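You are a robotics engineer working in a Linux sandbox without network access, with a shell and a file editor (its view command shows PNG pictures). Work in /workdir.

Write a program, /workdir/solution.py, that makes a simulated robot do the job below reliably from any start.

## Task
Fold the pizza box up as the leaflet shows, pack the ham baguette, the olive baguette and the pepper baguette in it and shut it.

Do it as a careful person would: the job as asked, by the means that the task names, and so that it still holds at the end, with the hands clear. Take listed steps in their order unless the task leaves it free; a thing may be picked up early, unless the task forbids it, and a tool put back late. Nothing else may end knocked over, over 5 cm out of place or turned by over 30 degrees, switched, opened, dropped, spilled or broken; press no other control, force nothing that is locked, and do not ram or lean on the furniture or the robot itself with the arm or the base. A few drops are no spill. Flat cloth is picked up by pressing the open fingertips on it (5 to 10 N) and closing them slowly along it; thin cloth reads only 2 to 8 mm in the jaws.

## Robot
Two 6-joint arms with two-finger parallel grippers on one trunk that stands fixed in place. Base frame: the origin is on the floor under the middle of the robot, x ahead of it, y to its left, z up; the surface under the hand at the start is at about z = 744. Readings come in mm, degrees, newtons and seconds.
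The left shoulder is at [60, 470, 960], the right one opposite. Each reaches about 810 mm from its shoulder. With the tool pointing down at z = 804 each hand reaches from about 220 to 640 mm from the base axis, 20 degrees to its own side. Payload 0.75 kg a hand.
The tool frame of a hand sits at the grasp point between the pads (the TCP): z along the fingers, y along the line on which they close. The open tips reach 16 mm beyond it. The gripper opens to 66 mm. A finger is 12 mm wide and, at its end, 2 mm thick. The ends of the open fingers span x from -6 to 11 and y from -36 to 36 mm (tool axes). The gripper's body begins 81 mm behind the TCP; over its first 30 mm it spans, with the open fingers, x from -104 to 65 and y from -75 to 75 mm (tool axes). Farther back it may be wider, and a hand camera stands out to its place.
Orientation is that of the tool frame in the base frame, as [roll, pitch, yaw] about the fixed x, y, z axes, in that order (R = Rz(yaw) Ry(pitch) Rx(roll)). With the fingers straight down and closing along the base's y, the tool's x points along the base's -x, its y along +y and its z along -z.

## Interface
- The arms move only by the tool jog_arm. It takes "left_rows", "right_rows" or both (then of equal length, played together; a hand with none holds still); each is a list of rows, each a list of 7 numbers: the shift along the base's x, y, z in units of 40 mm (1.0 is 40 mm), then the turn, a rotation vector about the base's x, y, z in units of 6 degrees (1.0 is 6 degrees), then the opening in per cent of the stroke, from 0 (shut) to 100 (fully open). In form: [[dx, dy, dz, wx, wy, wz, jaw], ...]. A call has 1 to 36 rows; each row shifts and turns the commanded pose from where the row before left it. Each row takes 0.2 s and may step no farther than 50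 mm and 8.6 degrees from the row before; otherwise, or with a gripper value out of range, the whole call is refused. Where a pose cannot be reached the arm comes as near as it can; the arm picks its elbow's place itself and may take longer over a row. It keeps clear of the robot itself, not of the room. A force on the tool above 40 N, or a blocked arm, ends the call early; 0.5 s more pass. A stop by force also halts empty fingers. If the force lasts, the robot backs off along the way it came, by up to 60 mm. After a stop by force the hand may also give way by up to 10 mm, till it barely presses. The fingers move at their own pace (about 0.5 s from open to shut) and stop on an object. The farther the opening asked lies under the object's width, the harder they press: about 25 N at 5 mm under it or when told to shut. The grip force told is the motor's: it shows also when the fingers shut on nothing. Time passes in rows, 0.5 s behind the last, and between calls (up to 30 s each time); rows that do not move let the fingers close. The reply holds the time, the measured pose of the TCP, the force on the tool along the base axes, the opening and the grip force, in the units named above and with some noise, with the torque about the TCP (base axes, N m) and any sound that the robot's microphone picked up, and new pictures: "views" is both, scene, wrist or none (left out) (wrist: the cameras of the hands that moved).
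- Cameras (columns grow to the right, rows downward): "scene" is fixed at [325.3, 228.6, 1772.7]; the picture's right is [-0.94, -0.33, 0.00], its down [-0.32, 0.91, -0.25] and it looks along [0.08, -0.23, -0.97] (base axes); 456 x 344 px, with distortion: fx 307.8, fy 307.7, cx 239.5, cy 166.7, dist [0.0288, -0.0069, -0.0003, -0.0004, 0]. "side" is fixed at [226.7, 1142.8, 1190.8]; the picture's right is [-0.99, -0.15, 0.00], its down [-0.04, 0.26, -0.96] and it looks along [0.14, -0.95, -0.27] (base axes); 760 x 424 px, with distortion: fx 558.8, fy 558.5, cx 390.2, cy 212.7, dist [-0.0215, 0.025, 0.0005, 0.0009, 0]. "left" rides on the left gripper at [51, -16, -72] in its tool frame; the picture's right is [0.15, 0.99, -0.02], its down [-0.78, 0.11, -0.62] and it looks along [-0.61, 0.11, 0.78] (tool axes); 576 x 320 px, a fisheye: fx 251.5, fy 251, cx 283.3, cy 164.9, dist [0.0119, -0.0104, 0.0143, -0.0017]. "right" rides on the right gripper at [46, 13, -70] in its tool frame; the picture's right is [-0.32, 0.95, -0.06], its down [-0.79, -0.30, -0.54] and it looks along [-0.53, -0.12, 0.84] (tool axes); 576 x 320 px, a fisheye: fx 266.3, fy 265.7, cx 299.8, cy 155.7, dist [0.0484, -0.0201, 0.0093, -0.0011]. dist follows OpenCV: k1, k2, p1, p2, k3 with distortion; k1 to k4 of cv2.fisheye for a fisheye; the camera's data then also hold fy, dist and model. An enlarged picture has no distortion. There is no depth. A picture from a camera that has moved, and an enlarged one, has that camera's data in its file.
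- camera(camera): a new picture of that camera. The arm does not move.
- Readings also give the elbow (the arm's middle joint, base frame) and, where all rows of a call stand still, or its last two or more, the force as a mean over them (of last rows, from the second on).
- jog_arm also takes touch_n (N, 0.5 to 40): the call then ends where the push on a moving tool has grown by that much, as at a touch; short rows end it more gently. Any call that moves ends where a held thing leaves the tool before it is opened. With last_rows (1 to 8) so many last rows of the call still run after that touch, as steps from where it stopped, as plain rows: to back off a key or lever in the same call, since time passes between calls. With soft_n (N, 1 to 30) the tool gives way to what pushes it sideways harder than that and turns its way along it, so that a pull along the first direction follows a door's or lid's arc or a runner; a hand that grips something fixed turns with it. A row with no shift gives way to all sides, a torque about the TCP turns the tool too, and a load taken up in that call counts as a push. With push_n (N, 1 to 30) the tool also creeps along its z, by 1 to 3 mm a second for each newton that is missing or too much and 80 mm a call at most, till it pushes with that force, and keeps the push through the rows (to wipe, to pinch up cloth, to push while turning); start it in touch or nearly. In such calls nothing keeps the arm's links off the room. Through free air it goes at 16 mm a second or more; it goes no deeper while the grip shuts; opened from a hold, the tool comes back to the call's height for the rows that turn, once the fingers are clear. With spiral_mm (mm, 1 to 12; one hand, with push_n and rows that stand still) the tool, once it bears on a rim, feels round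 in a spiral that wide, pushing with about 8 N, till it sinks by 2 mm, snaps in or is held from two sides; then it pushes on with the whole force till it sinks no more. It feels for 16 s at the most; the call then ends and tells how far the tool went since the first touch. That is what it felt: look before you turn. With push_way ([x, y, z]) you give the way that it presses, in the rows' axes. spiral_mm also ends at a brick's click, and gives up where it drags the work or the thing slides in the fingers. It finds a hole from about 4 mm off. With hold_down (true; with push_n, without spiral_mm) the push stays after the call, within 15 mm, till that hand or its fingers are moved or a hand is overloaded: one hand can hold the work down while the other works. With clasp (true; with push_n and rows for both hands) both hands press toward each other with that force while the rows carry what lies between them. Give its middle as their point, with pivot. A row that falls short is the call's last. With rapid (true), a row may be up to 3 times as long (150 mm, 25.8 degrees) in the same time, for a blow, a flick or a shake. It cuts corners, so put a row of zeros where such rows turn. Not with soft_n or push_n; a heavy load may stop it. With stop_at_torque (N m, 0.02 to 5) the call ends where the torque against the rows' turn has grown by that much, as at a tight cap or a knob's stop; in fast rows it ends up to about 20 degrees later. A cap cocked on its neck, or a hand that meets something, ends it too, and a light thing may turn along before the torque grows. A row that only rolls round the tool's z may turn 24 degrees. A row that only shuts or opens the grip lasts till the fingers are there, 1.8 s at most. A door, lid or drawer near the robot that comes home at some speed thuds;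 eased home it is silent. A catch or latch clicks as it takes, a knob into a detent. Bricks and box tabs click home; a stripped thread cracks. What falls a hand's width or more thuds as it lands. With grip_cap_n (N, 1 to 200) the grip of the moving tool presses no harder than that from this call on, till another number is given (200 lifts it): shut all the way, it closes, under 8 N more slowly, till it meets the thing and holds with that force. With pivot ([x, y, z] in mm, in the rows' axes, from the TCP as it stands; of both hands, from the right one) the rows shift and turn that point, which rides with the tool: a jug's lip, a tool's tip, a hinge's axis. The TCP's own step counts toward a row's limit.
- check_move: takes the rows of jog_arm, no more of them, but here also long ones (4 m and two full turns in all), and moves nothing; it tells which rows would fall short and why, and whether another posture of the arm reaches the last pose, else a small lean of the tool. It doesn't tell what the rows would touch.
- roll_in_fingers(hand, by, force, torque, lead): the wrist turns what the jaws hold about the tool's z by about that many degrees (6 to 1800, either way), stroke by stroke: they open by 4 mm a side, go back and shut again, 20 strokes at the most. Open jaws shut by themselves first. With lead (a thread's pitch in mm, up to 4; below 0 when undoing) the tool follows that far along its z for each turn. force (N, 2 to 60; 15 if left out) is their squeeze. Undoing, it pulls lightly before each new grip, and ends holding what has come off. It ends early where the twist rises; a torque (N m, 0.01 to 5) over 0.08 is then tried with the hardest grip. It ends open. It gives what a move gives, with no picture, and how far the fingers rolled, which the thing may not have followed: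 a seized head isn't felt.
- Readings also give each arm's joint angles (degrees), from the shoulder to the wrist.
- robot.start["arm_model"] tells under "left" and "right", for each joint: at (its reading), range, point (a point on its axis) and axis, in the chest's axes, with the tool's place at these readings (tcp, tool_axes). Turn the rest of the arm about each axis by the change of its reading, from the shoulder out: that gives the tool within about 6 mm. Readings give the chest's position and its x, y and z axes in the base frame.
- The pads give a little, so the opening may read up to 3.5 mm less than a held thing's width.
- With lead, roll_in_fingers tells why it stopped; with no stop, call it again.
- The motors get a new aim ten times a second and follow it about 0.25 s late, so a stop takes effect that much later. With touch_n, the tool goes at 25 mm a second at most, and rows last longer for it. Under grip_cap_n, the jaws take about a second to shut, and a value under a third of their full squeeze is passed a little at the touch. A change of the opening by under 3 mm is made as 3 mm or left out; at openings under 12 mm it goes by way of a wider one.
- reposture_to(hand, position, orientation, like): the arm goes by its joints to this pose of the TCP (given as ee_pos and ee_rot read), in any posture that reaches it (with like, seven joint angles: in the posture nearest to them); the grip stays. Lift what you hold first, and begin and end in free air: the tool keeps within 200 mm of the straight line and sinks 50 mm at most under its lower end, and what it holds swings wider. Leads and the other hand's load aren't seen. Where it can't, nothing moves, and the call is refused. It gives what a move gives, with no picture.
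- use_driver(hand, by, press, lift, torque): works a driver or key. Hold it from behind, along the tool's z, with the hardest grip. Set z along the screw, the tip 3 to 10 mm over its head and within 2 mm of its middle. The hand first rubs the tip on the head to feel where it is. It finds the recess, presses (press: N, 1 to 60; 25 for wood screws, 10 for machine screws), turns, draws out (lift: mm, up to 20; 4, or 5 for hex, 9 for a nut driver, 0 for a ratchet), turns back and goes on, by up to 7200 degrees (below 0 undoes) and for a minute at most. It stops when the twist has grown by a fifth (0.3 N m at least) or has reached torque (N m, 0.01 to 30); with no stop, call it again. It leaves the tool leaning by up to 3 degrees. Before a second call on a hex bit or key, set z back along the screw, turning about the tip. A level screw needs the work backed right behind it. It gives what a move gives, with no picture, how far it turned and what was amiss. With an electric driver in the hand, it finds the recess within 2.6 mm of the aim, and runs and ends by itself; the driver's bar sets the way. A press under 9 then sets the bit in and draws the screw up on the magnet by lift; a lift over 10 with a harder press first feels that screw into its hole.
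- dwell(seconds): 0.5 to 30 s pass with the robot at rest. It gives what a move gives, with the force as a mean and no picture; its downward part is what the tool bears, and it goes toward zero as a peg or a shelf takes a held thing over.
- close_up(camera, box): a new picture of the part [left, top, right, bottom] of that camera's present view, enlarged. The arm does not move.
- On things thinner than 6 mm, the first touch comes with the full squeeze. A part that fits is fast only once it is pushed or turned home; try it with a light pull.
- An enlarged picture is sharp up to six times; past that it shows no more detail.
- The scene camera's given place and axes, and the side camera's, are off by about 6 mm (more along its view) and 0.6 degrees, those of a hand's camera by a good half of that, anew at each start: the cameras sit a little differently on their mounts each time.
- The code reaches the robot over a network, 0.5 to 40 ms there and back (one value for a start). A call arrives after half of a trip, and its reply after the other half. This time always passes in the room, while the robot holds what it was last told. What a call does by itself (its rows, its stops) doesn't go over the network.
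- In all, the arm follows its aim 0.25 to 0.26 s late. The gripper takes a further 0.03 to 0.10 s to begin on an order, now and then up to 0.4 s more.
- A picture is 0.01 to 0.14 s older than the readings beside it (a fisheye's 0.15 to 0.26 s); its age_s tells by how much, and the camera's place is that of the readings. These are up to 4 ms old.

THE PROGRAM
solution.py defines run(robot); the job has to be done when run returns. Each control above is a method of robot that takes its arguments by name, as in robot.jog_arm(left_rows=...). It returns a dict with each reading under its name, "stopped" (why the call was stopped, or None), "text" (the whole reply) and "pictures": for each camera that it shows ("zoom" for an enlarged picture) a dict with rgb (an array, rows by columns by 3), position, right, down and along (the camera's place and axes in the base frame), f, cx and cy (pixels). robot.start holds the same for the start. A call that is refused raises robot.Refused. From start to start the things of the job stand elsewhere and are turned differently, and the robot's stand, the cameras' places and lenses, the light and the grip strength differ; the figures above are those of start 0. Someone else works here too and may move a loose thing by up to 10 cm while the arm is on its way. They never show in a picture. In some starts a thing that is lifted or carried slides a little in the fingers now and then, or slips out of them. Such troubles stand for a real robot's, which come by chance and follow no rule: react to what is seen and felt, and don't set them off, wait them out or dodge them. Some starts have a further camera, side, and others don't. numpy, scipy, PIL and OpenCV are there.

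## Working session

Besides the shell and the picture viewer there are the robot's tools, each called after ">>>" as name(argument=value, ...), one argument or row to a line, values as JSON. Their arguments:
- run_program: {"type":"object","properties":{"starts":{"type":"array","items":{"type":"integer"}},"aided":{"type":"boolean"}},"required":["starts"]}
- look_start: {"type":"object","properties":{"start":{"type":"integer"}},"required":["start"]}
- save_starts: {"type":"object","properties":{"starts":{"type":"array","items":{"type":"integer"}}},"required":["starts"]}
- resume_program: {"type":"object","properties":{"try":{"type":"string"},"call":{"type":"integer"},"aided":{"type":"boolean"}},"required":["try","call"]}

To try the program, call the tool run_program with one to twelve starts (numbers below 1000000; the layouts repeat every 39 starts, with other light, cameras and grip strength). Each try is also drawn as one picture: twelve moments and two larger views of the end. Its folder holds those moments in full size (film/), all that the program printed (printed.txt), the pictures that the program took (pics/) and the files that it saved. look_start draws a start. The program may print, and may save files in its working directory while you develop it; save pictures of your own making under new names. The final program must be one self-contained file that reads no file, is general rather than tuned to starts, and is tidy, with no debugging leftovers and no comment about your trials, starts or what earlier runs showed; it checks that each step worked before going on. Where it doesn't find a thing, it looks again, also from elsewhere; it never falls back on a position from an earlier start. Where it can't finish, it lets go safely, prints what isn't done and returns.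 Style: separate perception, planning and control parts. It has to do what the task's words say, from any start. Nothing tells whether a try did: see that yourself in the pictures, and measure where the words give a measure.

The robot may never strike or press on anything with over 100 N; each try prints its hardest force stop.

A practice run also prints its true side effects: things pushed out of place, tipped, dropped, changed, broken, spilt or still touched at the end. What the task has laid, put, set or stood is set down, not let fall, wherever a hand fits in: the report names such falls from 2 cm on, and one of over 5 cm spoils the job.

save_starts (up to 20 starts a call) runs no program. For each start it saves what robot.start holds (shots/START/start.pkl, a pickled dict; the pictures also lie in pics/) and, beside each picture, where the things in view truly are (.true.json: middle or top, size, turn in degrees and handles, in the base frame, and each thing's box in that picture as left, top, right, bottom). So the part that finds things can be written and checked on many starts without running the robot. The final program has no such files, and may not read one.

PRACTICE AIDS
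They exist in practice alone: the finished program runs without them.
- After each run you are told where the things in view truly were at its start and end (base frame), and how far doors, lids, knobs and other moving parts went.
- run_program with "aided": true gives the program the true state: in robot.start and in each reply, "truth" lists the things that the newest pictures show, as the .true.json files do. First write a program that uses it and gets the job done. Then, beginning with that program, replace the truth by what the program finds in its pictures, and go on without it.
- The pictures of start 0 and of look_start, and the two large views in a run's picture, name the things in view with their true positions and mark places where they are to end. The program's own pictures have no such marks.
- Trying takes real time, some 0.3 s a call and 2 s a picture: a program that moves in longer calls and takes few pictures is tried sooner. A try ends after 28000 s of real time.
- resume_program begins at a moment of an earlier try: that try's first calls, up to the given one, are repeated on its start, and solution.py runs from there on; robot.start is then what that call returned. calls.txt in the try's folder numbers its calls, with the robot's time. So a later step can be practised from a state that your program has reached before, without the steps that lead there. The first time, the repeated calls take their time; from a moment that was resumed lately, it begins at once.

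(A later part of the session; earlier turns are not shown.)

```bash
cd /workdir && cat src/d_stroke.py
```

```text
# ======================================================================================
# Planning: strokes, each in many variants, in the frame of the box
# ======================================================================================

ROLL = 21.0
FRONT = ("front", "rim", "inner", "far front ear", "near front ear")
LID = ("back", "lid", "flap")


@dataclass
class Key:
    """A pose of the hand, the folds expected there, the push to give, and mm a row on the way to it."""
    tip: np.ndarray
    rot: np.ndarray
    gap: float
    folds: dict = field(default_factory=dict)
    push: np.ndarray = field(default_factory=lambda: np.zeros(3))
    step: float = 8.0
    mark: str = ""


@dataclass
class Stroke:
    """Keys to go through, the panels that the fingers may touch, and the hardest push with its place."""
    keys: list
    touches: tuple
    cost: float = 0.0
    load: tuple = (np.zeros(3), np.zeros(3))

    def poses(self):
        return tuple(np.array([getattr(key, name) for key in self.keys]) for name in ("tip", "rot", "gap"))


def both_ways_round(strokes):
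    return strokes + [replace(s, keys=[replace(key, rot=key.rot @ rz(180)) for key in s.keys]) for s in strokes]


def hold_strokes(box, heading):
    """Open fingertips on the base or the flat front strip, the hand leaning back from about `heading`."""
    rots = [rz(h) @ DOWN for h in range(0, 180, 45)]
    rots += [lean(heading + h, tilt) @ rz(heading + h) @ DOWN for h in (-45, -15, 15, 45) for tilt in (15, 28, 42)]
    strip = [96, 135] if box.folds["front"] < 5 and box.standing() else []
    return both_ways_round([Stroke([Key(vec(x, y, CARD), rot, STROKE)], ("base",), max(y - 80, 0) / 40)
                            for x, y, rot in product((-50, -25, 0, 25, 50), (-66, -33, 0, 33, 66, *strip), rots)])


def wall_grips(box, height=30):
    """Jaws astride a standing wall, ready to shut on it and hold it upright."""
    strokes = []
    for wall, along, roll in product(box.standing(), (-60, -30, 0, 30, 60), (-45, -30, -15, 0, 15, 30, 45)):
        middle, axes = box.crease(wall)
        key = Key(middle + axes @ vec(-3.5 * (wall == "front"), along, height), axes @ lean(90, roll) @ rz(-90) @ DOWN,
                  36.0, mark="grip")
        strokes.append(Stroke([key], FRONT if wall == "front" else (wall, wall + " back ear"), abs(roll) / 90))
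    return both_ways_round(strokes)


def side_holds(box, _):
    """A side wall held upright: its end keeps the front wall from falling inwards."""
    return wall_grips(box.folded({"front": 0}), 16)


class Hook:
    """The inner face of the outer finger at a panel's edge; places are taken from a crease on the table."""

    def __init__(self, box, panel, along, way):
        middle, self.axes = box.crease(panel)
        self.origin, self.panel, self.way = middle + along * self.axes[:, 1], panel, way

    def key(self, out, up, slope, roll, skew=0.0, gap=STROKE, push=(0, 0), **more):
        rot = self.axes @ rz(self.way * skew) @ lean(180, slope) @ lean(90, self.way * roll) @ rz(90) @ DOWN
        tip = self.origin + self.axes @ vec(out, 0, up) + rot @ vec(-6 * self.way, gap / 2, 0)
        return Key(tip, rot, gap, push=self.axes @ vec(-push[0], 0, push[1]), **more)

    def catch(self, length, slope, push):
        """One corner of the tip presses on the edge and lifts it as the hand rolls; the other slips under."""
        table, press = -CARD / 2, (push, -2)
        return [self.key(length + 7, 40, slope, 0, 12),
                self.key(length + 7, 7, slope, 0, 12),
                self.key(length + 7, table, slope, 0, 12, push=(0, -5), step=3, mark="table"),
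                self.key(length + 1.5, table, slope, 0, 12, push=(push, -3), step=2, mark="edge"),
                self.key(length + 1.0, table, slope, ROLL / 2, 12, push=press, step=2),
                self.key(length + 0.3, table, slope, ROLL, 12, push=press, step=2, mark="halt"),
                self.key(length - 1.8, table, slope, ROLL, 0, push=press, step=2, mark="halt")]

    def under_edge(self, length, angle, depth, slope, roll, **more):
        """The edge, `length` from the crease and raised by `angle`, lies `depth` up the finger."""
        face = min(slope + 5, 90 - angle)
        out = length * cos(angle) + CARD / 2 * sin(angle) - depth * sin(face)
        up = length * sin(angle) - CARD / 2 * cos(angle) - depth * cos(face)
        return self.key(out, up, slope, roll, folds={self.panel: angle}, **more)

    def load(self, length, newtons):
        return self.origin + length * self.axes[:, 0], -newtons * self.axes[:, 0]


def lifted(key, height, shift=0.0, **more):
    return replace(key, tip=key.tip + height * UP + shift, **{"push": np.zeros(3), "step": 12.0, "mark": "", **more})


def side_strokes(box, side):
    """Catch a side wall and bend it well past upright, so that it springs back to standing; its ears splay."""
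    strokes, rest = [], {side: 88, side + " front ear": -20, side + " back ear": -20}
    for along, way, slope in product((-75, -38, 0, 38, 75), (1, -1), (16, 12, 8)):
        hook = Hook(box, side, along, way)
        keys = hook.catch(48, slope, 18)
        for angle, depth, gap, push in ((12, 4, 66, (17, 4.5)), (22, 4, 66, (17, 4.5)), (36, 5, 66, (16, 1)),
                                        (52, 8, 66, (9, 0)), (75, 14, 50, (5, 0)), (100, 14, 26, (4, 0)),
                                        (120, 14, 26, (4, -2)), (137, 13, 26, (4, -5)), (150, 12, 26, (2, -14))):
            keys.append(hook.under_edge(48, angle, depth, slope, ROLL, gap=gap, push=push, step=2 + angle / 35))
        keys[-1].mark = "crease"
        keys += [hook.under_edge(48, angle, 12, slope, ROLL, gap=26) for angle in (120, 88)]
        keys.append(lifted(keys[-1], 40, 8 * hook.axes[:, 0], folds=rest))
        strokes.append(Stroke(keys, (side,), (16 - slope) / 16, hook.load(48, 18)))
    return both_ways_round(strokes)


def astride(normal, way, roll=0.0):
    """Tool axes for jaws that close along a panel's `normal` and point in its plane, `roll` off `way`."""
    return np.c_[np.cross(normal, way), normal, way] @ ry(roll)


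def poke(spot, normal, rot, gap, depth, **more):
    """The outer finger, over its last `depth`, lies against a panel's outer face; its tip is beside `spot`."""
    corners = np.minimum(finger_points(0, (0, depth)), vec(99, 0, 99)) @ rot.T
    return Key(spot + gap / 2 * rot[:, 1] - (CARD / 2 + (corners @ normal).max()) * normal, rot, gap, **more)


def ear_strokes(box, ear):
    """Turn an ear in with the jaws, so that its side stays upright, then sweep it well past square."""
    side, crease, way, _ = PANELS[ear]
    box = box.folded({side: min(box.folds[side], 85)})
    down = -np.sign(crease[0]) * box.frame(side)[0][:, 0]
    strokes = []
    for roll, last in product((-30, -15, 0, 15, 30), (60, 80, 100)):
        def face(angle):
            state = box.folded({ear: angle})
            return state.place(ear, crease + 32 * way), state.frame(ear)[0][:, 2]

        keys = [Key(face(angle)[0], astride(face(angle)[1], down, roll), 0.0, {ear: angle})
                for angle in np.linspace(box.folds[ear], last, 6)]
        rot, first = keys[-1].rot, replace(keys[0], gap=48.0)
        keys += [poke(*face(angle), rot, 10 + 32 * sin(angle - last), 22, folds={ear: angle}, step=5)
                 for angle in np.linspace(last, 147 if "front" in ear else 152, 5)]
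        keys[-1].mark = "crease"
        keys += [replace(keys[-3], gap=40.0), Key(face(85)[0], rot, 40.0, {ear: 85})]
        keys = [lifted(first, 45), first, *keys, lifted(keys[-1], 45)]
        strokes.append(Stroke(keys, (ear,), (roll / 45) ** 2, (face(90)[0], 2.5 * face(90)[1])))
    return both_ways_round(strokes)


def front_strokes(box, _):
    """Catch the far edge of the front wall's strip and raise it."""
    strokes = []
    for along, way, slope in product((-15, 15), (1, -1), (20, 14, 8)):
        hook = Hook(box, "front", along, way)
        keys = hook.catch(100, slope, 13)
        for length, angle, depth, push in ((99.5, 10, 4, (10, 1.5)), (98, 25, 6, (8, 2)), (98, 45, 13, (4, 2)),
                                           (99, 68, 17, (2, 0)), (100, 92, 17, (2, 0)), (100, 72, 14, (0, 0)),
                                           (101, 50, 10, (0, 0)), (108, 45, 0, (0, 0))):
            keys.append(hook.under_edge(length, angle, depth, slope, ROLL, push=push, step=3 + angle / 15))
        keys.append(lifted(keys[-1], 30, folds={"front": 38, "rim": 6, "inner": 6}))
        strokes.append(Stroke(keys, FRONT, (20 - slope) / 20, hook.load(100, 13)))
    return both_ways_round(strokes)


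def roll_strokes(box, _):
    """Roll rim and inner wall over the ears with one finger, the other behind the wall; squeeze the tabs home."""
    rest = vec(*(box.folds[name] for name in FRONT[:3]))
    upright = vec(90, max(rest[1], 20), rest[2])
    strokes = []
    for along, slope, roll in product((-15, 15), (36, 28, 20), (-24, -12, 0, 12, 24)):
        def on_inner(angles, lever, room, force, tilt=slope, **more):
            folds = dict(zip(FRONT, angles))
            state = box.folded(folds)
            spot, normal = state.place("inner", PANELS["inner"][1] + vec(along, lever, 0)), state.frame("inner")[0][:, 2]
            rot = astride(vec(0, -cos(tilt), sin(tilt)), vec(0, -sin(tilt), -cos(tilt)), roll)
            corners = np.maximum(finger_points(0, (0, 18)), vec(-99, 0, -99)) @ rot.T
            tip = spot - (CARD / 2 + (corners @ normal).max()) * normal
            gap = min((PANELS["front"][1][1] + CARD / 2 + room - tip[1]) / cos(tilt), STROKE)
            if tilt:
                gap = np.clip((tip[2] - 16) / sin(tilt), 0, gap)
            return Key(tip - gap / 2 * rot[:, 1], rot, gap, folds, force * normal, 5, **more)

        first = on_inner(rest, 28, 200, 0)
        keys = [lifted(first, 45, vec(0, 27, 0)), lifted(first, -7, vec(0, 27, 0)), lifted(first, -4, step=5),
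                on_inner((rest + upright) / 2, 26, 200, 2), on_inner(upright, 20, 200, 4, mark="halt"),
                on_inner((90, 52, 10), 14, 14, 8, mark="halt"), on_inner((87, 72, 10), 11, 4, 12, mark="halt"),
                on_inner((85, 88, 6), 11, 3.5, 16, mark="crease")]
        for front, inner, lever, part, force in ((87, 8, 27, 0.8, 7), (88, 30, 27, 0.6, 8), (89, 50, 27, 0.35, 5),
                                                 (90, 66, 28, 0, 3), (90, 66, 43, 0, 0)):
            keys.append(on_inner((front, 90, inner), lever, (90 - front) / 2, force, part * slope, mark="halt"))
        keys.append(replace(on_inner((90, 90, 90), 39, 0, 0, 0), gap=0.0, mark="tabs"))
        keys.append(replace(keys[-1], gap=30.0, mark=""))
        keys.append(lifted(keys[-1], 100))
        strokes.append(Stroke(keys, FRONT, (roll / 36) ** 2 + (slope < 25) / 2, (vec(along, 96, 0), vec(0, -8, 0))))
    return both_ways_round(strokes)


def on_panel(box, panel, spot, way, folds, roll=0.0, gap=0.0, **more):
    """Jaws astride a panel with their tips at `spot`, pointing in `way` (both in the flat cut's axes)."""
    rot, shift = box.folded(folds).frame(panel)
    return Key(rot @ spot + shift, astride(rot[:, 2], rot @ way, roll), gap, folds, **more)


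def on_flap(box, along, back, lid, flap, pull=0.0, roll=0.0, **more):
    key = on_panel(box, "flap", PANELS["flap"][1] + vec(along, -12, 0), vec(0, 1, 0),
                   {"back": back, "lid": lid, "flap": flap}, roll, **more)
    return replace(key, push=-pull * key.rot[:, 2])


def back_strokes(box, _):
    """Catch the lid's flap, grip it, and pull back wall and lid upright."""
    strokes = []
    for along, way, slope in product((-35, 0, 35), (1, -1), (20, 12)):
        hook = Hook(box, "back", along, way)
        keys = hook.catch(269, slope, 11)
        for length, angle, depth, tilt, roll, push in ((269, 3, 4, 34, ROLL, 6), (268, 10, 12, 50, 12, 2),
                                                       (267, 22, 27, 60, 0, 0)):
            keys.append(hook.under_edge(length, angle, depth, tilt, roll, push=(push, 0), step=3 + angle / 3, mark="halt"))
        keys.append(on_flap(box, along, 14, 12, 3, step=5, mark="grip"))
        keys += [on_flap(box, along, back, lid, 0, pull, step=20, mark="halt")
                 for back, lid, pull in ((36, 6, 6), (54, 3, 7), (72, 2, 8), (91, 6, 8))]
        keys[-1].mark = "set"
        keys += [on_flap(box, along, back, lid, 0, step=24) for back, lid in ((72, 5), (53, 1))]
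        keys.append(replace(keys[-1], gap=STROKE, step=8))
        keys.append(lifted(keys[-1], 0, -50 * keys[-1].rot[:, 2]))
        strokes.append(Stroke(keys, LID, (20 - slope) / 20, hook.load(269, 11)))
    return both_ways_round(strokes)


def wing_strokes(box, wing):
    """Grip a wing from the flap's end and turn it in."""
    _, crease, way, _ = PANELS[wing]
    strokes = []
    for start, most in product((0, 15), (134, 124)):
        keys = [on_panel(box, wing, crease + 27 * way + vec(0, -48, 0), vec(0, 1, 0), {wing: angle},
                         way[0] * np.interp(angle, (20, 110), (start, 26)))
                for angle in (*np.linspace(box.folds[wing], most, 7), 100, 0.58 * most)]
        keys[-3].mark = "set"
        first, last = replace(keys[0], gap=50.0), replace(keys[-1], gap=30.0)
        keys = [lifted(first, 0, -65 * first.rot[:, 2]), first, *keys, last, lifted(last, 0, -65 * last.rot[:, 2])]
        strokes.append(Stroke(keys, (wing, *LID), (134 - most) / 10 + (15 - start) / 30))
    return both_ways_round(strokes)


def pinch_strokes(box, wing):
    """One finger pushes a wing over while the other bears behind the lid; they pinch it nearly flat."""
    middle, axes = box.crease(wing)
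    out, inside, crease = axes[:, 0], axes[:, 2], box.frame("lid")[0][:, 1]
    strokes = []
    for roll, part in product((-5, 10, 25, 40), (1, 0.7, 0.4)):
        lead = max(finger_size(depth)[0] * cos(roll) - depth * sin(roll) for depth in (0, 18))

        def pinch(reach, height, room, skew, push=0.0, **more):
            normal = cos(part * skew) * inside + sin(part * skew) * out
            across = cos(part * skew) * out - sin(part * skew) * inside
            gap = min((height + CARD / 2 + room) / cos(part * skew), STROKE)
            tip = middle - 54 * crease + reach * out + height * inside + lead * across - gap / 2 * normal
            folds = {wing: max(atan2(height, reach), box.folds[wing])}
            return Key(tip, astride(normal, cos(roll) * crease - sin(roll) * across), gap, folds, -push * out, 4, **more)

        first = pinch(26, 28, 16, 45)
        keys = [first, pinch(6, 25, 8, 45), pinch(-8, 25, 3, 30, 3), pinch(-24, 24, 0, 4, 5, mark="halt"),
                pinch(-27, 9, 0, 0, 2, mark="set"), pinch(-20, 26, 3, 8), pinch(0, 26, 8, 35), first]
        away = lifted(first, 0, -90 * first.rot[:, 2])
        strokes.append(Stroke([away, *keys, away], (wing, *LID), 1 - part + (roll < 0),
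                              (middle - 54 * crease, -4 * out)))
    return both_ways_round(strokes)


def flap_strokes(box, _):
    """Grip the flap and turn it in, but no farther than square: its spring is what holds the lid shut."""
    back, lid, flap = (box.folds[name] for name in ("back", "lid", "flap"))
    strokes = []
    for along, roll in product((-30, 0, 30), (-20, 0, 20)):
        keys = [on_flap(box, along, back, lid, angle, roll=roll, step=12) for angle in (*np.linspace(flap, 92, 7), 70, 50)]
        keys[-3].mark = "set"
        first, last = replace(keys[0], gap=50.0), replace(keys[-1], gap=40.0)
        keys = [lifted(first, 0, -55 * first.rot[:, 2]), first, *keys, last, lifted(last, 0, -55 * last.rot[:, 2])]
        strokes.append(Stroke(keys, LID[::-1], abs(roll) / 40))
    return both_ways_round(strokes)


def swing_strokes(box):
    """Swing the lid over with two fingertips till the wings are inside; later, back the box from behind."""
    back, lid = box.folds["back"], box.folds["lid"]
    strokes = []
    for along, first, last in product((-20, 0, 20), (14, 24), (40, 46, 52)):
        def on_lid(back, lid, lever, part, room=0.0, **more):
            folds, slope = {"back": back, "lid": lid}, first + part * (last - first)
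            rot, shift = box.folded(folds).frame("lid")
            tip = shift + rot @ (PANELS["lid"][1] + vec(along, -lever, -CARD / 2 - room - 6 * abs(cos(back + lid - slope))))
            return Key(tip, lean(90, 90 - slope) @ rz(90) @ DOWN, STROKE, folds, step=10, **more)

        under = on_lid(back, lid, 158, 0, 20)
        stop = Key(vec(along, -98.1 - 6 * sin(last), 36), on_lid(90, 70, 90, 1).rot, STROKE, {"back": 90, "lid": 72})
        keys = [lifted(under, 0, -50 * under.rot[:, 2]), under, on_lid(62, lid + 6, 152, 0.3, mark="halt"),
                on_lid(88, 14 + lid / 2, 142, 0.7, mark="halt"), on_lid(90, 32, 130, 1, mark="halt"), on_lid(90, 42, 100, 1, mark="halt"),
                on_lid(90, 53, 82, 1, mark="halt"), on_lid(90, 64, 74, 1, push=-2 * UP, mark="over"),
                on_lid(90, 68, 62, 1, 20), lifted(stop, 45, vec(0, -12, 0)), lifted(stop, 0, vec(0, -12, 0)),
                replace(stop, step=3, mark="over"), lifted(stop, 0, vec(0, -12, 0)), lifted(stop, 60, vec(0, -40, 0))]
        strokes.append(Stroke(keys, LID, abs(along) / 40 + (first > 20) / 2))
    forks = Stroke([key for s in tuck_strokes(box) for key in s.keys[:2]], ()).poses()
    return [replace(s, cost=s.cost + penalty(hands_apart(Stroke(s.keys[7:], ()).poses(), forks).min() - 8, 20))
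            for s in both_ways_round(strokes)]


def stop_strokes():
    """Fingertips before the front wall, so that the box cannot slide away; the hand leans clear of the flap."""
    strokes = []
    for along, (tilt, twist, gap) in product((-20, 0, 20), ((32, 90, STROKE), (45, 90, STROKE), (45, 0, 0), (55, 0, 0))):
        stop = Key(vec(along, 101 + 3 * sin(twist), 33), lean(-90, tilt) @ rz(twist) @ DOWN, gap, step=3, mark="over")
        aside = lifted(stop, 55, vec(0, 35, 0))
        strokes.append(Stroke([aside, lifted(stop, 2, vec(0, 10, 0)), stop, lifted(stop, 20, vec(0, 25, 0)), aside],
                              FRONT, abs(along) / 40 + cos(twist)))
    return both_ways_round(strokes)


def tuck_strokes(box):
    """Fork the lid's front corner, tuck the flap in and press the lid home."""
    rest = box.folds["flap"]
    strokes = []
    for along, roll, back in product((-25, 0, 25), (-20, 0, 20), (37, 28)):
        def fork(lid, flap, lever, push=(0, 0), **more):
            folds = {"back": 90, "lid": lid, "flap": flap}
            top, front = (box.folded(folds).place(panel, PANELS["flap"][1] + vec(along, y, -CARD / 2))
                          for panel, y in (("lid", back), ("flap", -lever)))
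            across = unit(front - top)
            way = rx(-90) @ across
            return Key((top + front) / 2 - 6 * abs(sin(roll)) * way, astride(across, way, roll),
                       np.linalg.norm(front - top), folds, -vec(0, *push), 3, **more)

        held, home = fork(68, rest, 28, mark="over"), fork(90, 8, 26, (0, 6), mark="set")
        keys = [lifted(held, 40), held, fork(69, (rest + 95) / 2, 28, (3, 0), mark="halt"), fork(71, 90, 27, (5, 0), mark="halt"),
                fork(75, 97, 25, (6, 0), mark="halt"), fork(81, 98, 20, (6, 2), mark="halt"), fork(82, 70, 23, mark="halt"), fork(83, 12, 26), home,
                lifted(home, 8, step=2, mark="halt"), lifted(home, 60)]
        strokes.append(Stroke(keys, (*LID, *FRONT), abs(along) / 40 + abs(roll) / 20))
    return both_ways_round(strokes)


def loaf_grips(centre, yaw, pitch, gap):
    """Jaws astride a baguette, leaning by `pitch` along it: the grip itself, and the way out of it."""
    strokes = []
    for roll, way in product((0, -8, 8, -16, 16), (0, 180)):
        key = Key(vec(*centre[:2], 7 + abs(roll) / 8), rz(yaw + way) @ rx(roll) @ ry(pitch) @ DOWN, gap, step=5)
        strokes.append(Stroke([key, lifted(key, 0, -55 * key.rot[:, 2])], ("base",), (roll / 18) ** 2 + (pitch / 36) ** 2))
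    return strokes


def carry_strokes(pick, put, righting):
    """Look at a baguette, take it, and carry it level just clear of the walls, turning either way.

    The hand rights itself by `righting` as it lays the baguette down, which then turns between the pads.
    """
    (grip, above), down = pick.keys, put.keys[0]
    first, last = lifted(grip, 61), lifted(down, 61, rot=down.rot @ ry(righting))
    look = lifted(grip, 0, grip.rot @ vec(50, 0, -80), gap=STROKE)
    swing = wrap(atan2(*last.rot[1::-1, 1]) - atan2(*first.rot[1::-1, 1]))
    strokes = []
    for angle in (swing, swing - np.copysign(360, swing)):
        rest = turn_of(rz(-angle) @ last.rot @ first.rot.T)
        way = [replace(last, tip=first.tip + t * (last.tip - first.tip), rot=rz(t * angle) @ turn(t * rest) @ first.rot,
                       step=22) for t in np.linspace(0, 1, 9)[1:]]
        strokes.append(Stroke([look, above, grip, first, *way, *put.keys], ("base",), pick.cost + put.cost + abs(angle) / 200))
    return strokes
```

```bash
cd /workdir && cat src/e_plan.py
```

```text
# ======================================================================================
# Planning: the choice of hands, strokes, the box's place, and routes through the air
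# ======================================================================================


def penalty(margin, comfortable):
    """Nothing for a comfortable margin, rising to 3 as it shrinks, and endless where there is none."""
    return np.where(margin >= 0, 3 * np.clip(1 - margin / comfortable, 0, 1) ** 2, np.inf)


def posture_cost(q):
    """Cost of joint paths (..., keys, 6) that come near the joints' limits or the wrist's dead point."""
    margins = np.minimum(q - JOINT_LOW, JOINT_HIGH - q).min(-2)
    jump = np.abs(np.diff(q, axis=-2)).max((-1, -2), initial=0)
    return penalty(margins, vec(5, 7, 5, 20, 14, 10)).sum(-1) + penalty(60 - jump, 35)


def spared_points(touches):
    return np.concatenate([np.full(len(points), 97.0 * (name in touches)) for name, points in SURFACES.items()])


@dataclass
class Room:
    """What stands round the box, and the outline of the table as far as it is known."""
    tall: list
    low: list
    table: Block

    @property
    def blocks(self):
        return self.tall + self.low

    def clearance(self, points):
        return np.minimum.reduce([block.distance(points) for block in self.blocks])

    def inset(self, points):
        return -self.table.distance(points)


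@dataclass
class Plan:
    cost: float = np.inf
    box: Box = None
    hands: tuple = ()
    strokes: tuple = ()

    def __lt__(self, other):
        return self.cost < other.cost


class Planner:
    """Picks among the variants of a stroke, for the box where it stands or where it could be slid to.

    `places` gives the cost of sliding it to each; `whim` lets chance choose among variants that are about as good.
    """

    def __init__(self, chains, room, box, places=None, whim=0.0):
        self.chains, self.room, self.box, self.whim = chains, room, box, whim
        self.slides = places or {box: 0.0}
        self.places = list(self.slides)
        self.rots = np.array([place.rot for place in self.places])
        self.origins = np.array([place.origin for place in self.places])
        self.surfaces = {}

    def surface(self, folds):
        tag = tuple(folds.items())
        if tag not in self.surfaces:
            self.surfaces[tag] = self.box.at_origin().folded(folds).surface()
        return self.surfaces[tag]

    def heading(self, hand):
        x, y, _ = self.box.local(self.chains[hand].shoulder)
        return atan2(-y, -x)

    def everywhere(self, points, which=slice(None)):
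        return self.origins[which, None] + points @ self.rots[which].transpose(0, 2, 1)

    def cost(self, hand, stroke, surfaces=None):
        """Cost of a stroke for one hand, at each place."""
        tips, rots, gaps = stroke.poses()
        cost = posture_cost(self.chains[hand].solve(self.everywhere(tips), self.rots[:, None] @ rots))
        good = np.isfinite(cost)
        if not good.any():
            return cost
        points = hand_points(tips, rots, gaps)
        if surfaces is None:
            surfaces = np.array([self.surface(key.folds) for key in stroke.keys])
        card = hand_distance(surfaces, tips, rots, gaps, spared_points(stroke.touches))
        card = np.where(surfaces[..., 2] > CARD, card, np.inf).min()
        cost += stroke.cost + self.whim * random() + penalty(card - 3, 10) + penalty(points[:, 8:, 2].min() - 4, 6)
        if np.isfinite(cost).any():
            cost[good] += 2 * penalty(self.room.clearance(self.everywhere(points.reshape(-1, 3), good)).min(1) + 2, 20)
            on_table = points[[key.mark == "table" for key in stroke.keys], :4].reshape(-1, 3)
            cost[good] += penalty(self.room.inset(self.everywhere(on_table, good)).min(1, initial=99) - 2, 10)
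        return cost

    def place_cost(self, states):
        """Cost of sliding the box to each place, and of its raised panels coming near other things there."""
        raised = self.everywhere(states[states[:, 2] > 3 * CARD][::5])
        return list(self.slides.values()) + penalty(self.room.clearance(raised).min(1) + 2, 12)

    def with_holder(self, strokes, make_holds):
        """The best stroke for one hand together with a hold for the other."""
        states = np.unique(np.concatenate([self.surface(key.folds) for key in strokes[0].keys]).round(), axis=0)
        place_cost, best = self.place_cost(states), Plan()
        every_state = np.array([self.surface(key.folds) for key in strokes[0].keys[::2]])
        for worker, holder in (HANDS, HANDS[::-1]):
            works = sorted(((self.cost(worker, s) + place_cost, s) for s in strokes), key=lambda w: w[0].min())
            if works[0][0].min() >= best.cost:
                continue
            holds = [(self.cost(holder, h, every_state), h) for h in make_holds(self.box.at_origin(), self.heading(holder))]
            holds = [(cost, h) for cost, h in holds if np.isfinite(cost).any()]
            if not holds:
                continue
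            hold_costs = np.array([cost for cost, _ in holds])
            held = Stroke([h.keys[0] for _, h in holds], ()).poses()
            for cost, stroke in works[:40]:
                if cost.min() >= best.cost:
                    break
                twist = np.cross(stroke.load[0] - held[0], stroke.load[1])[:, 2]
                pair = penalty(hands_apart(stroke.poses(), held) - 6, 22) + (twist / 650) ** 2
                total = cost + hold_costs + pair[:, None]
                for h in np.argsort(total.min(1))[:30]:
                    plan = Plan(total[h].min(), self.places[total[h].argmin()], (worker, holder), (stroke, holds[h][1]))
                    if plan < best:
                        best = min(best, replace(plan, cost=plan.cost + penalty(self.arms_apart(plan) - 88, 25)))
        return best

    def arms_apart(self, plan):
        """The least distance between the middles of the two arms, in a plan's two strokes."""
        bones = []
        for hand, stroke in zip(plan.hands, plan.strokes):
            chain, (tips, rots, _) = self.chains[hand], Stroke(in_base_frame(stroke.keys, plan.box), ()).poses()
            bones.append(np.concatenate([chain.bones(q) for q in chain.solve(tips, rots)]))
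        return cdist(*bones).min()

    def in_turn(self, parts, hands):
        """The best stroke of each part, for hands that work clear of each other."""
        states = np.concatenate([self.surface(key.folds) for strokes in parts for key in strokes[0].keys])
        costs = [np.array([self.cost(hand, s) for s in strokes]) for hand, strokes in zip(hands, parts)]
        total = self.place_cost(states) + sum(cost.min(0) for cost in costs)
        p = total.argmin()
        return Plan(total[p], self.places[p], hands, [strokes[cost[:, p].argmin()] for strokes, cost in zip(parts, costs)])

    def for_packing(self, loaf, slot):
        """The best way for either hand to lay a baguette across the box at `slot`."""
        room = replace(self.room, low=[])
        anywhere, best = Planner(self.chains, room, self.box, self.slides), Plan()
        place_cost = self.place_cost(self.surface({}))
        for pitch, hand in product((0, -10, 10, -19, 19, -26, 26, -33, 33), HANDS):
            for put in loaf_grips(vec(0, slot), 0, 0.6 * pitch, 48):
                costs = anywhere.cost(hand, put) + place_cost
                place = self.places[costs.argmin()]
                there = Planner(self.chains, room, place, whim=self.whim)
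                for pick in loaf_grips(place.local(loaf[:3]), loaf[3] - place.yaw, pitch, 60):
                    if costs.min() + pick.cost < best.cost:
                        for stroke in carry_strokes(pick, put, 0.4 * pitch):
                            cost = there.cost(hand, stroke)[0] + place_cost[costs.argmin()]
                            best = min(best, Plan(cost, place, (hand,), (stroke,)))
        return best

    def for_sliding(self):
        """The hand and the hold, on a wall if one stands, that suit all the places."""
        options = []
        for hand in HANDS:
            for hold in wall_grips(self.box.at_origin()) or hold_strokes(self.box, self.heading(hand)):
                key = hold.keys[0]
                q = self.chains[hand].solve(self.everywhere(key.tip[None])[:, 0], self.rots @ key.rot)
                cost = self.cost(hand, hold).max() + posture_cost(q) + 4 * key.rot[2, 2] + np.linalg.norm(key.tip) / 200
                options.append((cost, hand, hold))
        cost, hand, hold = min(options, key=lambda option: option[0])
        if not np.isfinite(cost):
            raise Trouble("no hand can slide the box")
        return hand, hold


def hands_apart(moving, standing):
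    """For each standing pose of one hand, its least distance from the other hand in all its moving poses."""
    one = hand_distance(hand_points(*standing).reshape(-1, 3), *moving).min(0).reshape(len(standing[0]), -1)
    return np.minimum(one.min(1), hand_distance(hand_points(*moving).reshape(-1, 3), *standing).min(1))


def places_within_sliding(box, room, fineness):
    """Places that the box can be slid to without leaving the table or meeting other things, with the cost of each."""
    shape = box.at_origin().surface()

    def clearances(moves, thinning=1):
        points = posed(shape[::thinning], np.r_[box.origin, box.yaw] + moves)
        return np.stack([block.distance(points).min(-1) for block in room.blocks], -1)

    swings = np.arange(-63, 64, 9 / fineness) if box.standing() else [0]
    moves = grid(np.arange(-144, 145, 12 / fineness), np.arange(-96, 241, 24 / fineness), [0], swings)
    moves = moves[(room.inset(box.origin + moves[:, :3]) > min(45, room.inset(box.origin) - 1))
                  & (np.abs(box.yaw + moves[:, 3]) < max(45, abs(box.yaw) + 1))]
    first = clearances(np.zeros(4))
    least = np.minimum(8 / fineness, first - 0.1)
    moves = np.concatenate([some[(clearances(some, 5) > least).all(1)] for some in np.array_split(moves, 40)])
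    moves = moves[::len(moves) // 2500 + 1]
    on_way = np.min([clearances(part * moves) for part in np.linspace(1, 0, 12, endpoint=False)], axis=0)
    free, risk = (on_way > least - 2).all(1), (np.minimum(first, 20) - on_way).max(1, initial=0) / 20
    costs = 1 + np.linalg.norm(moves[:, :2], axis=1) / 150 + np.abs(moves[:, 3]) / 50 + 2 * risk ** 2
    return {Box(box.origin + move[:3], box.yaw + move[3], box.folds): cost for move, cost in zip(moves[free], costs[free])}


def in_base_frame(keys, box):
    return [replace(key, tip=box.at(*key.tip), rot=box.rot @ key.rot, push=box.rot @ key.push) for key in keys]


class Route:
    """An arm's way through the air, row by row, by straight lines in its joints."""

    def __init__(self, chain, corners, gaps):
        self.joints = [corners[0]]
        for a, b in zip(corners, corners[1:]):
            rates = np.array([chain.jacobian(a + t * (b - a)) @ (b - a) for t in (0, 0.5, 1)]).reshape(3, 2, 3)
            rows = int(max((np.linalg.norm(rates, axis=2) / (42, 7.6)).max(), np.abs(b - a).max() / 11)) + 1
            self.joints += list(np.linspace(a, b, rows + 1)[1:])
        frames = [chain.frames(q) for q in self.joints]
        self.gaps = np.linspace(*gaps, len(frames))
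        self.rots = np.array([frame[3] for frame in frames])
        self.tips = np.array([frame[2] for frame in frames]) + TIP * self.rots[:, :, 2]
        self.bones = np.array([chain.bones(q) for q in self.joints])
        self.points = hand_points(self.tips, self.rots, self.gaps)

    def distance(self, points, rows=slice(None)):
        """Least distance of points (the same for all rows, or a set for each) from hand and forearm."""
        hand = hand_distance(points, self.tips[rows], self.rots[rows], self.gaps[rows]).min(1)
        forearm = np.linalg.norm(points[..., None, ::2, :] - self.bones[rows, :9, None], axis=-1).min((1, 2)) - 35
        return np.minimum(hand, forearm)


def crowding(clearances, wanted):
    """Cost of a way that comes nearer to something than `wanted`, and nearer than its own ends do."""
    rows = np.arange(len(clearances))
    allowed = np.minimum(wanted, np.minimum(clearances[0] + 2 * rows, clearances[-1] + 2 * rows[::-1]))
    return 2 * (allowed - clearances).max() + 200 * np.any(clearances < np.minimum(allowed, 4) - 1)


def parked(hand, outwards=-12):
    return vec(outwards if hand == "left" else -outwards, -8, 105, 0, 70, 0)


def viewpoints(chain, room, box, targets, distances):
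    """Joint angles at which a hand, well clear of everything, has one of the targets beyond its fingertips."""
    rots = np.array([lean(heading, tilt) @ rz(twist) @ DOWN
                     for heading, tilt, twist in product(range(0, 360, 45), (12, 36), range(0, 360, 30))])
    sights = rots @ vec(-0.5, 0, 0.87)
    rots, sights = rots[sights[:, 2] < -0.7], sights[sights[:, 2] < -0.7]
    tips = np.concatenate([target - distance * sights for target, distance in product(targets, distances)])
    rots = np.resize(rots, (len(tips), 3, 3))
    q = chain.solve(tips, rots)
    q, tips, rots = (v[posture_cost(q[:, None]) < 0.5] for v in (q, tips, rots))
    gaps = np.full(len(q), STROKE)
    return q[np.minimum(room.clearance(hand_points(tips, rots, gaps)).min(1),
                        hand_distance(box.surface()[::2], tips, rots, gaps).min(1)) > 45]


def most_varied(postures, first, count):
    """Postures that differ most from each other, in an order that keeps the way short."""
    chosen, tour = [first], [first]
    for _ in range(min(count, len(postures))):
        chosen.append(postures[np.linalg.norm((postures[:, None] - chosen) * (2, 2, 2, 1, 1, 0.3), axis=2).min(1).argmax()])
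    while len(chosen) > 1:
        tour.append(chosen.pop(1 + np.abs(chosen[1:] - tour[-1]).max(1).argmin()))
    return tour[1:]


def plan_routes(chains, room, box, starts, goals):
    """Rows of (joints, gap) that take the hands from their starts to their goals, each a (joints, gap)."""
    card, options = box.surface(), []
    card = card[card[:, 2] > box.origin[2] + CARD] if max(box.folds.values()) > 10 else card[::8]
    for hand in HANDS:
        (a, from_gap), (b, to_gap) = starts[hand], goals.get(hand, starts[hand])
        rise, back = vec(0, -1, 0, 0, 0, 0), vec(0, -1, 1, 0, 0, 0)
        detours = [[]] + [[a + up * rise + near * back, b + up * rise + near * back]
                          for up, near in ((5, 0), (12, 0), (24, 0), (40, 0), (10, 15), (20, 30))]
        detours += [[a + up * rise, parked(hand), b + up * rise] for up in (10, 30)]
        routes = [Route(chains[hand], [a, *detour, b], (from_gap, to_gap))
                  for detour in (detours if hand in goals else [[]])]
        costs = [crowding(np.minimum.reduce([r.distance(card), room.clearance(r.points).min(1),
                                             r.points[..., 2].min(1) - box.origin[2]]), 25) for r in routes]
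        options.append(sorted(zip(costs, routes), key=lambda option: option[0] + len(option[1].joints)))
    best = np.inf, None
    for (cost_a, a), (cost_b, b) in product(*options):
        for waits in ((0, 0), (0, len(a.joints) // 2), (len(b.joints) // 2, 0), (0, len(a.joints)), (len(b.joints), 0)):
            length = max(waits[0] + len(a.joints), waits[1] + len(b.joints))
            if cost_a + cost_b + length >= best[0]:
                continue
            i, j = (np.clip(np.arange(length) - wait, 0, len(r.joints) - 1) for wait, r in zip(waits, (a, b)))
            apart = np.minimum.reduce([a.distance(b.points[j], i), b.distance(a.points[i], j),
                                       [cdist(*bones).min() - 80 for bones in zip(a.bones[i], b.bones[j])]])
            cost = cost_a + cost_b + length + crowding(apart, 30)
            if cost < best[0]:
                best = cost, {hand: [(r.joints[k], r.gaps[k]) for k in rows[1:]]
                              for hand, r, rows in zip(HANDS, (a, b), (i, j)) if hand in goals}
    return best
```

```bash
cd /workdir && cat src/f_ctl.py; cat dev/e20.py
```

```text
# ======================================================================================
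# Control
# ======================================================================================


class Trouble(Exception):
    """A step cannot be carried out."""


class NoWay(Trouble):
    """The hands cannot get to where they are wanted, and have not moved."""


class Servo:
    """Makes up for the soft joints: their give under load, and their friction.

    It learns the offset between the robot's commanded pose and the one tracked here (6 numbers)
    and how much the friction of the shoulder and the elbow differs from the usual (2 numbers).
    """

    GIVE = vec(0.25, 0.2, 0.12, 0.4, 0.2, 2.0)
    FRICTION = vec(0.17, 0.48, 0.4, 0.2, 0.25, 0.2)
    LOAD_FRICTION = vec(0, 0.09, 0, 0, 0, 0)
    SCATTER = vec(0.16, 0.22, 0.3, 0.33, 0.26, 0.4)

    def __init__(self, chain):
        self.chain = chain
        self.mean = np.zeros(8)
        self.cov = np.diag(vec(2.5, 2.5, 6, 1.2, 1.2, 0.6, 0.08, 0.08) ** 2)

    def band(self, q):
        extra = vec(0, *self.mean[6:], 0, 0, 0)
        return self.FRICTION + self.LOAD_FRICTION * np.abs(self.chain.gravity(q)) + extra

    def command(self, q, sense, push):
        """The pose to command so that joints moving in `sense` rest at `q` and press with `push`."""
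        torque = self.chain.gravity(q) - np.degrees(self.chain.jacobian(q)[:3].T @ push) / 1000
        tcp, rot = self.chain.pose(q - self.GIVE * torque + self.band(q) * sense)
        return tcp - self.mean[:3], rot @ turn(-self.mean[3:6])

    def learn(self, wanted, reached, sense, travel):
        """Update from the end of a move through free air."""
        use = travel > self.band(reached) + 0.3
        if not use.any() or abs(reached[4]) < 12 or reached[2] < 25:
            return
        inverse = np.linalg.inv(self.chain.jacobian(reached))
        inverse[:, 3:] = inverse[:, 3:] @ self.chain.pose(reached)[1]
        h = np.c_[inverse, -np.diag(sense)[:, 1:3]][use]
        gain = self.cov @ h.T @ np.linalg.inv(h @ self.cov @ h.T + np.diag(self.SCATTER[use] ** 2))
        self.mean = self.mean + gain @ (reached - wanted)[use]
        self.cov = self.cov - gain @ h @ self.cov + np.diag(vec(0.1, 0.1, 0.15, 0.02, 0.02, 0.02, 0, 0) ** 2)


class Arm:
    """One arm. Poses are true ones, of the point midway between the fingertips."""

    def __init__(self, name, start):
        self.name = name
        model = start["arm_model"][name]
        self.chain = Chain(vec(*start["chest position"]) + vec(*model["point"][1]))
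        self.signs = np.where([1, 0, 0, 1, 0, 1], np.sign(model["axis"][0][2]), 1)
        self.servo = Servo(self.chain)
        self.zero_error = np.zeros(6)
        self.read(start)
        self.gap, self.at_work = self.width, False
        self.restart()

    def read(self, reply):
        rot = Rotation.from_euler("xyz", reply[self.name + "_ee_rot"], degrees=True).as_matrix()
        self.read_pose = vec(*reply[self.name + "_ee_pos"]), rot
        coarse = vec(*reply[self.name + "_joint angles"])[[0, 1, 3, 4, 5, 6]] * self.signs
        fine = self.chain.joints(*self.read_pose)
        self.q_read = fine if np.abs(fine - coarse).max() < 3 else coarse
        self.width = reply[self.name + "_grip_width"]
        self.force = vec(*reply[self.name + "_contact_force"])

    def restart(self):
        """Take up the commanded pose afresh from where the arm rests."""
        self.sense, self.travel, self.push = np.zeros(6), np.zeros(6), np.zeros(3)
        self.q_aim = self.q_read.copy()
        self.sent = self.servo.command(self.q_read, self.sense, self.push)
        self.servo.cov = self.servo.cov + np.diag(vec(2, 2, 3.5, 0.5, 0.5, 0.4, 0, 0) ** 2)

    @property
    def q(self):
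        return self.q_read + self.zero_error

    @property
    def pose(self):
        return self.chain.tip_pose(self.q)

    @property
    def aim(self):
        return Key(*self.chain.tip_pose(self.q_aim + self.zero_error), self.gap, push=self.push)

    def line(self, keys):
        """Rows of (joints, gap, push) on straight lines through keys."""
        last, q, path = self.aim, self.q_aim + self.zero_error, []
        for key in keys:
            swing = turn_of(key.rot @ last.rot.T)
            n = int(max(np.linalg.norm(key.tip - last.tip) / key.step, np.linalg.norm(swing) / min(key.step, 6.5),
                        abs(key.gap - last.gap) / (3 * key.step)) + 0.8) or 1
            for t in np.arange(1, n + 1) / n:
                before, q = q, self.chain.solve(last.tip + t * (key.tip - last.tip), turn(t * swing) @ last.rot)
                jump = np.abs(q - before).max()
                if not jump < 50:
                    raise Trouble(f"the {self.name} hand cannot reach {np.round(key.tip)}")
                path += [(part, last.gap + t * (key.gap - last.gap), last.push + t * (key.push - last.push))
                         for part in np.linspace(before, q, int(jump / 12) + 2)[1:]]
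            last = key
        return path

    def rows_to(self, q, gap, push):
        """The rows that take the joints to `q`, with sag and friction made up for."""
        q = q - self.zero_error
        change = q - self.q_aim
        sense = np.where(np.abs(change) > 0.01, np.sign(change), self.sense)
        self.travel = np.where(sense == self.sense, self.travel, 0) + np.abs(change)
        tcp, rot = self.servo.command(q, sense, push)
        shift, swing = tcp - self.sent[0], turn_of(rot @ self.sent[1].T)
        self.sense, self.q_aim, self.sent, self.gap, self.push = sense, q, (tcp, rot), gap, push
        n = int(max(np.linalg.norm(shift) / 49, np.linalg.norm(swing) / 8.5)) + 1
        return [[*(shift / 40 / n).tolist(), *(swing / 6 / n).tolist(), self.jaw]] * n

    @property
    def jaw(self):
        return float(np.clip(100 * self.gap / STROKE, 0, 100))


class Rig:
    """The robot's two arms."""

    def __init__(self, robot):
        self.robot = robot
        self.arms = {name: Arm(name, robot.start) for name in HANDS}
        self.chains = {name: arm.chain for name, arm in self.arms.items()}
        self.clicks = 0

    def call(self, control, **arguments):
        reply = getattr(self.robot, control)(**arguments)
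        if "left_ee_pos" in reply:
            for arm in self.arms.values():
                arm.read(reply)
        self.clicks += sum(line.count("click") for line in reply["text"].splitlines() if line.startswith("heard"))
        return reply

    def play(self, paths, free=False, carrying=False, **options):
        """Run paths ({arm: [(joints, gap, push), ...]}) together."""
        length = max(len(path) for path in paths.values())
        done = stops = 0
        while done < length:
            rows, steps = {arm: [] for arm in paths}, []
            while done < length and len(steps) <= 32:
                for arm, path in paths.items():
                    rows[arm] += arm.rows_to(*path[min(done, len(path) - 1)])
                steps += [done] * (max(len(r) for r in rows.values()) - len(steps))
                for arm in paths:
                    rows[arm] += [[0.0] * 6 + [arm.jaw]] * (len(steps) - len(rows[arm]))
                done += 1
            reply = self.call("jog_arm", **{arm.name + "_rows": r for arm, r in rows.items()}, **options)
            stopped = reply["stopped"] or "out of reach" in reply["text"] and "a pose is out of reach"
            if stopped:
                for arm in paths:
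                    arm.restart()
                stops += 1
                if carrying or stops > 12 or "held thing" not in stopped:
                    raise Trouble(stopped)
                done = steps[max(int(re.search(r"row (\d+)|$", stopped)[1] or 0) - 1, 0)]
        for arm in paths:
            if free:
                arm.servo.learn(arm.q_aim, arm.q_read, arm.sense, arm.travel)
            arm.travel = np.zeros(6)

    def follow(self, arm, keys, holder=None, **options):
        """Go through keys; a holder braces against the level part of their push."""
        paths, arm.at_work = {arm: arm.line(keys)}, True
        if holder:
            q, down = holder.q_aim + holder.zero_error, holder.push[2]
            paths[holder] = [(q, holder.gap, vec(*-push[:2], down)) for _, _, push in paths[arm]]
        self.play(paths, **options)

    def reach(self, arm, most=24.0):
        """Bear harder in the way of the present push till the hand has got to its aim."""
        q, key = arm.q_aim + arm.zero_error, arm.aim
        way, force = unit(key.push), np.linalg.norm(key.push)
        while force <= most and way @ (key.tip - arm.pose[0]) > 0.7:
            arm.q_aim = arm.q_read.copy()
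            self.play({arm: [(q, key.gap, way * (force - 2))]})
            force += min(0.8 + 0.6 * way @ (key.tip - arm.pose[0]), 4)

    def swing(self, outwards):
        """Swing both arms aside, high above the table."""
        routes = {arm: Route(arm.chain, [arm.q, parked(hand, outwards)], (STROKE, STROKE))
                  for hand, arm in self.arms.items()}
        self.play({arm: [(q, STROKE, np.zeros(3)) for q in route.joints] for arm, route in routes.items()}, free=True)

    def travel(self, room, box, goals):
        """Take hands through the air to their goals: a key, or joint angles."""
        starts = {hand: (arm.q_aim + arm.zero_error, arm.gap) for hand, arm in self.arms.items()}
        goals = {hand: (self.chains[hand].solve(goal.tip, goal.rot), goal.gap) if isinstance(goal, Key)
                 else (goal, STROKE) for hand, goal in goals.items()}
        if not all(np.isfinite(q).all() for q, _ in goals.values()):
            raise NoWay("a hand cannot reach where it is needed")
        cost, routes = plan_routes(self.chains, room, box, starts, goals)
        if cost > 200:
            raise NoWay("there is no free way for the hands")
        self.play({self.arms[hand]: [(q, gap, np.zeros(3)) for q, gap in rows] for hand, rows in routes.items()},
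                  free=True, grip_cap_n=200)
        for hand in goals:
            self.arms[hand].at_work = False

    def let_go(self, *arms):
        """Stop pushing, open the jaws, and draw the hands back as far as the arms allow."""
        paths = {}
        for arm in arms:
            eased = lifted(arm.aim, 0)
            loose = replace(eased, gap=np.clip(max(arm.gap, arm.width + 10), 36, STROKE))
            backs = [lifted(loose, 0, length * unit(UP - loose.rot[:, 2]), step=15) for length in (48, 24)]
            backs = [key for key in backs if np.isfinite(posture_cost(arm.chain.solve(key.tip, key.rot)[None]))]
            paths[arm] = arm.line([eased, loose, loose, loose, *backs[:1]])
        if paths:
            self.play(paths)

    def press(self, arm, key, newtons):
        """Set the hand down at a key, then bear straight down from where it rests."""
        self.follow(arm, [lifted(key, 8), replace(key, push=-6 * UP, step=4)])
        arm.q_aim, arm.sense = arm.q_read.copy(), vec(0, 1, 0, 0, 0, 0)
        self.play({arm: [(arm.q, arm.gap, -newtons * UP)]})
# tracing only: the job itself uses no truth
print=say
_up=Eyes.update
def _up2(self,views):
    record(self,views); ok=_up(self,views); say(len(LOG),'see',ok,self.tracker.told,versus(JOB[0])); return ok
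Eyes.update=_up2
_ff=find_fold
def find_fold(box,pictures,name,sp):
    a,m=_ff(box,pictures,name,sp); say(f'  fold {name}: {a[name]:.0f} ({m:.0f}) true {TF[name]:.0f}',*(f'{k} {v:.0f}/{TF[k]:.0f}' for k,v in list(a.items())[1:])); return a,m
def off(p,n): return (f'{p[0]-EXTRA[n]["centre"][0]:.0f},{p[1]-EXTRA[n]["centre"][1]:.0f},{wrap(p[3]-EXTRA[n]["yaw"],180):.0f}' if n in EXTRA else f'@{p[0]:.0f},{p[1]:.0f},{p[3]:.0f}')
_fr=Eyes.find_room
def _fr2(self,*e):
    t=time.process_time(); r=_fr(self,*e)
    say(len(LOG),f'room {time.process_time()-t:.0f}s',*([None] if not r else [off(r[0],'leaflet'),off(r[1][0],'baking tray'),f'{r[1][1][0]:.0f}',*(n[0]+off(p,n+' baguette') for n,p in r[2].items())])); return r
Eyes.find_room=_fr2
_fl=Eyes.find_loaf
def _fl2(self,h,l):
    r=_fl(self,h,l); say(len(LOG),'loaf',None if r is None else r-l); return r
Eyes.find_loaf=_fl2
def timed(name):
    f=getattr(Planner,name)
    def g(self,*a):
        t=time.process_time(); p=f(self,*a)
        say(f' plan {name} P={len(self.places)} {time.process_time()-t:.1f}s',*([None] if p.box is None else [f'{p.cost:.1f}',p.box.origin[:2].round(),round(p.box.yaw),p.hands[0],*(f'sc{s.cost:.1f}' for s in p.strokes)])); return p
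    setattr(Planner,name,g)
timed('for_packing'); timed('in_turn')
_ach=Job.achieve
def _ach2(self,name,*a):
    say('==',len(LOG),name); _ach(self,name,*a)
Job.achieve=_ach2
_run=run
def run(robot):
    try: _run(robot)
    finally: savelog()
Job.note=lambda self,key,arm: (key.mark in('crease','set','tabs','over') or key.step==5 and not key.mark) and _note(self,key,arm)
```

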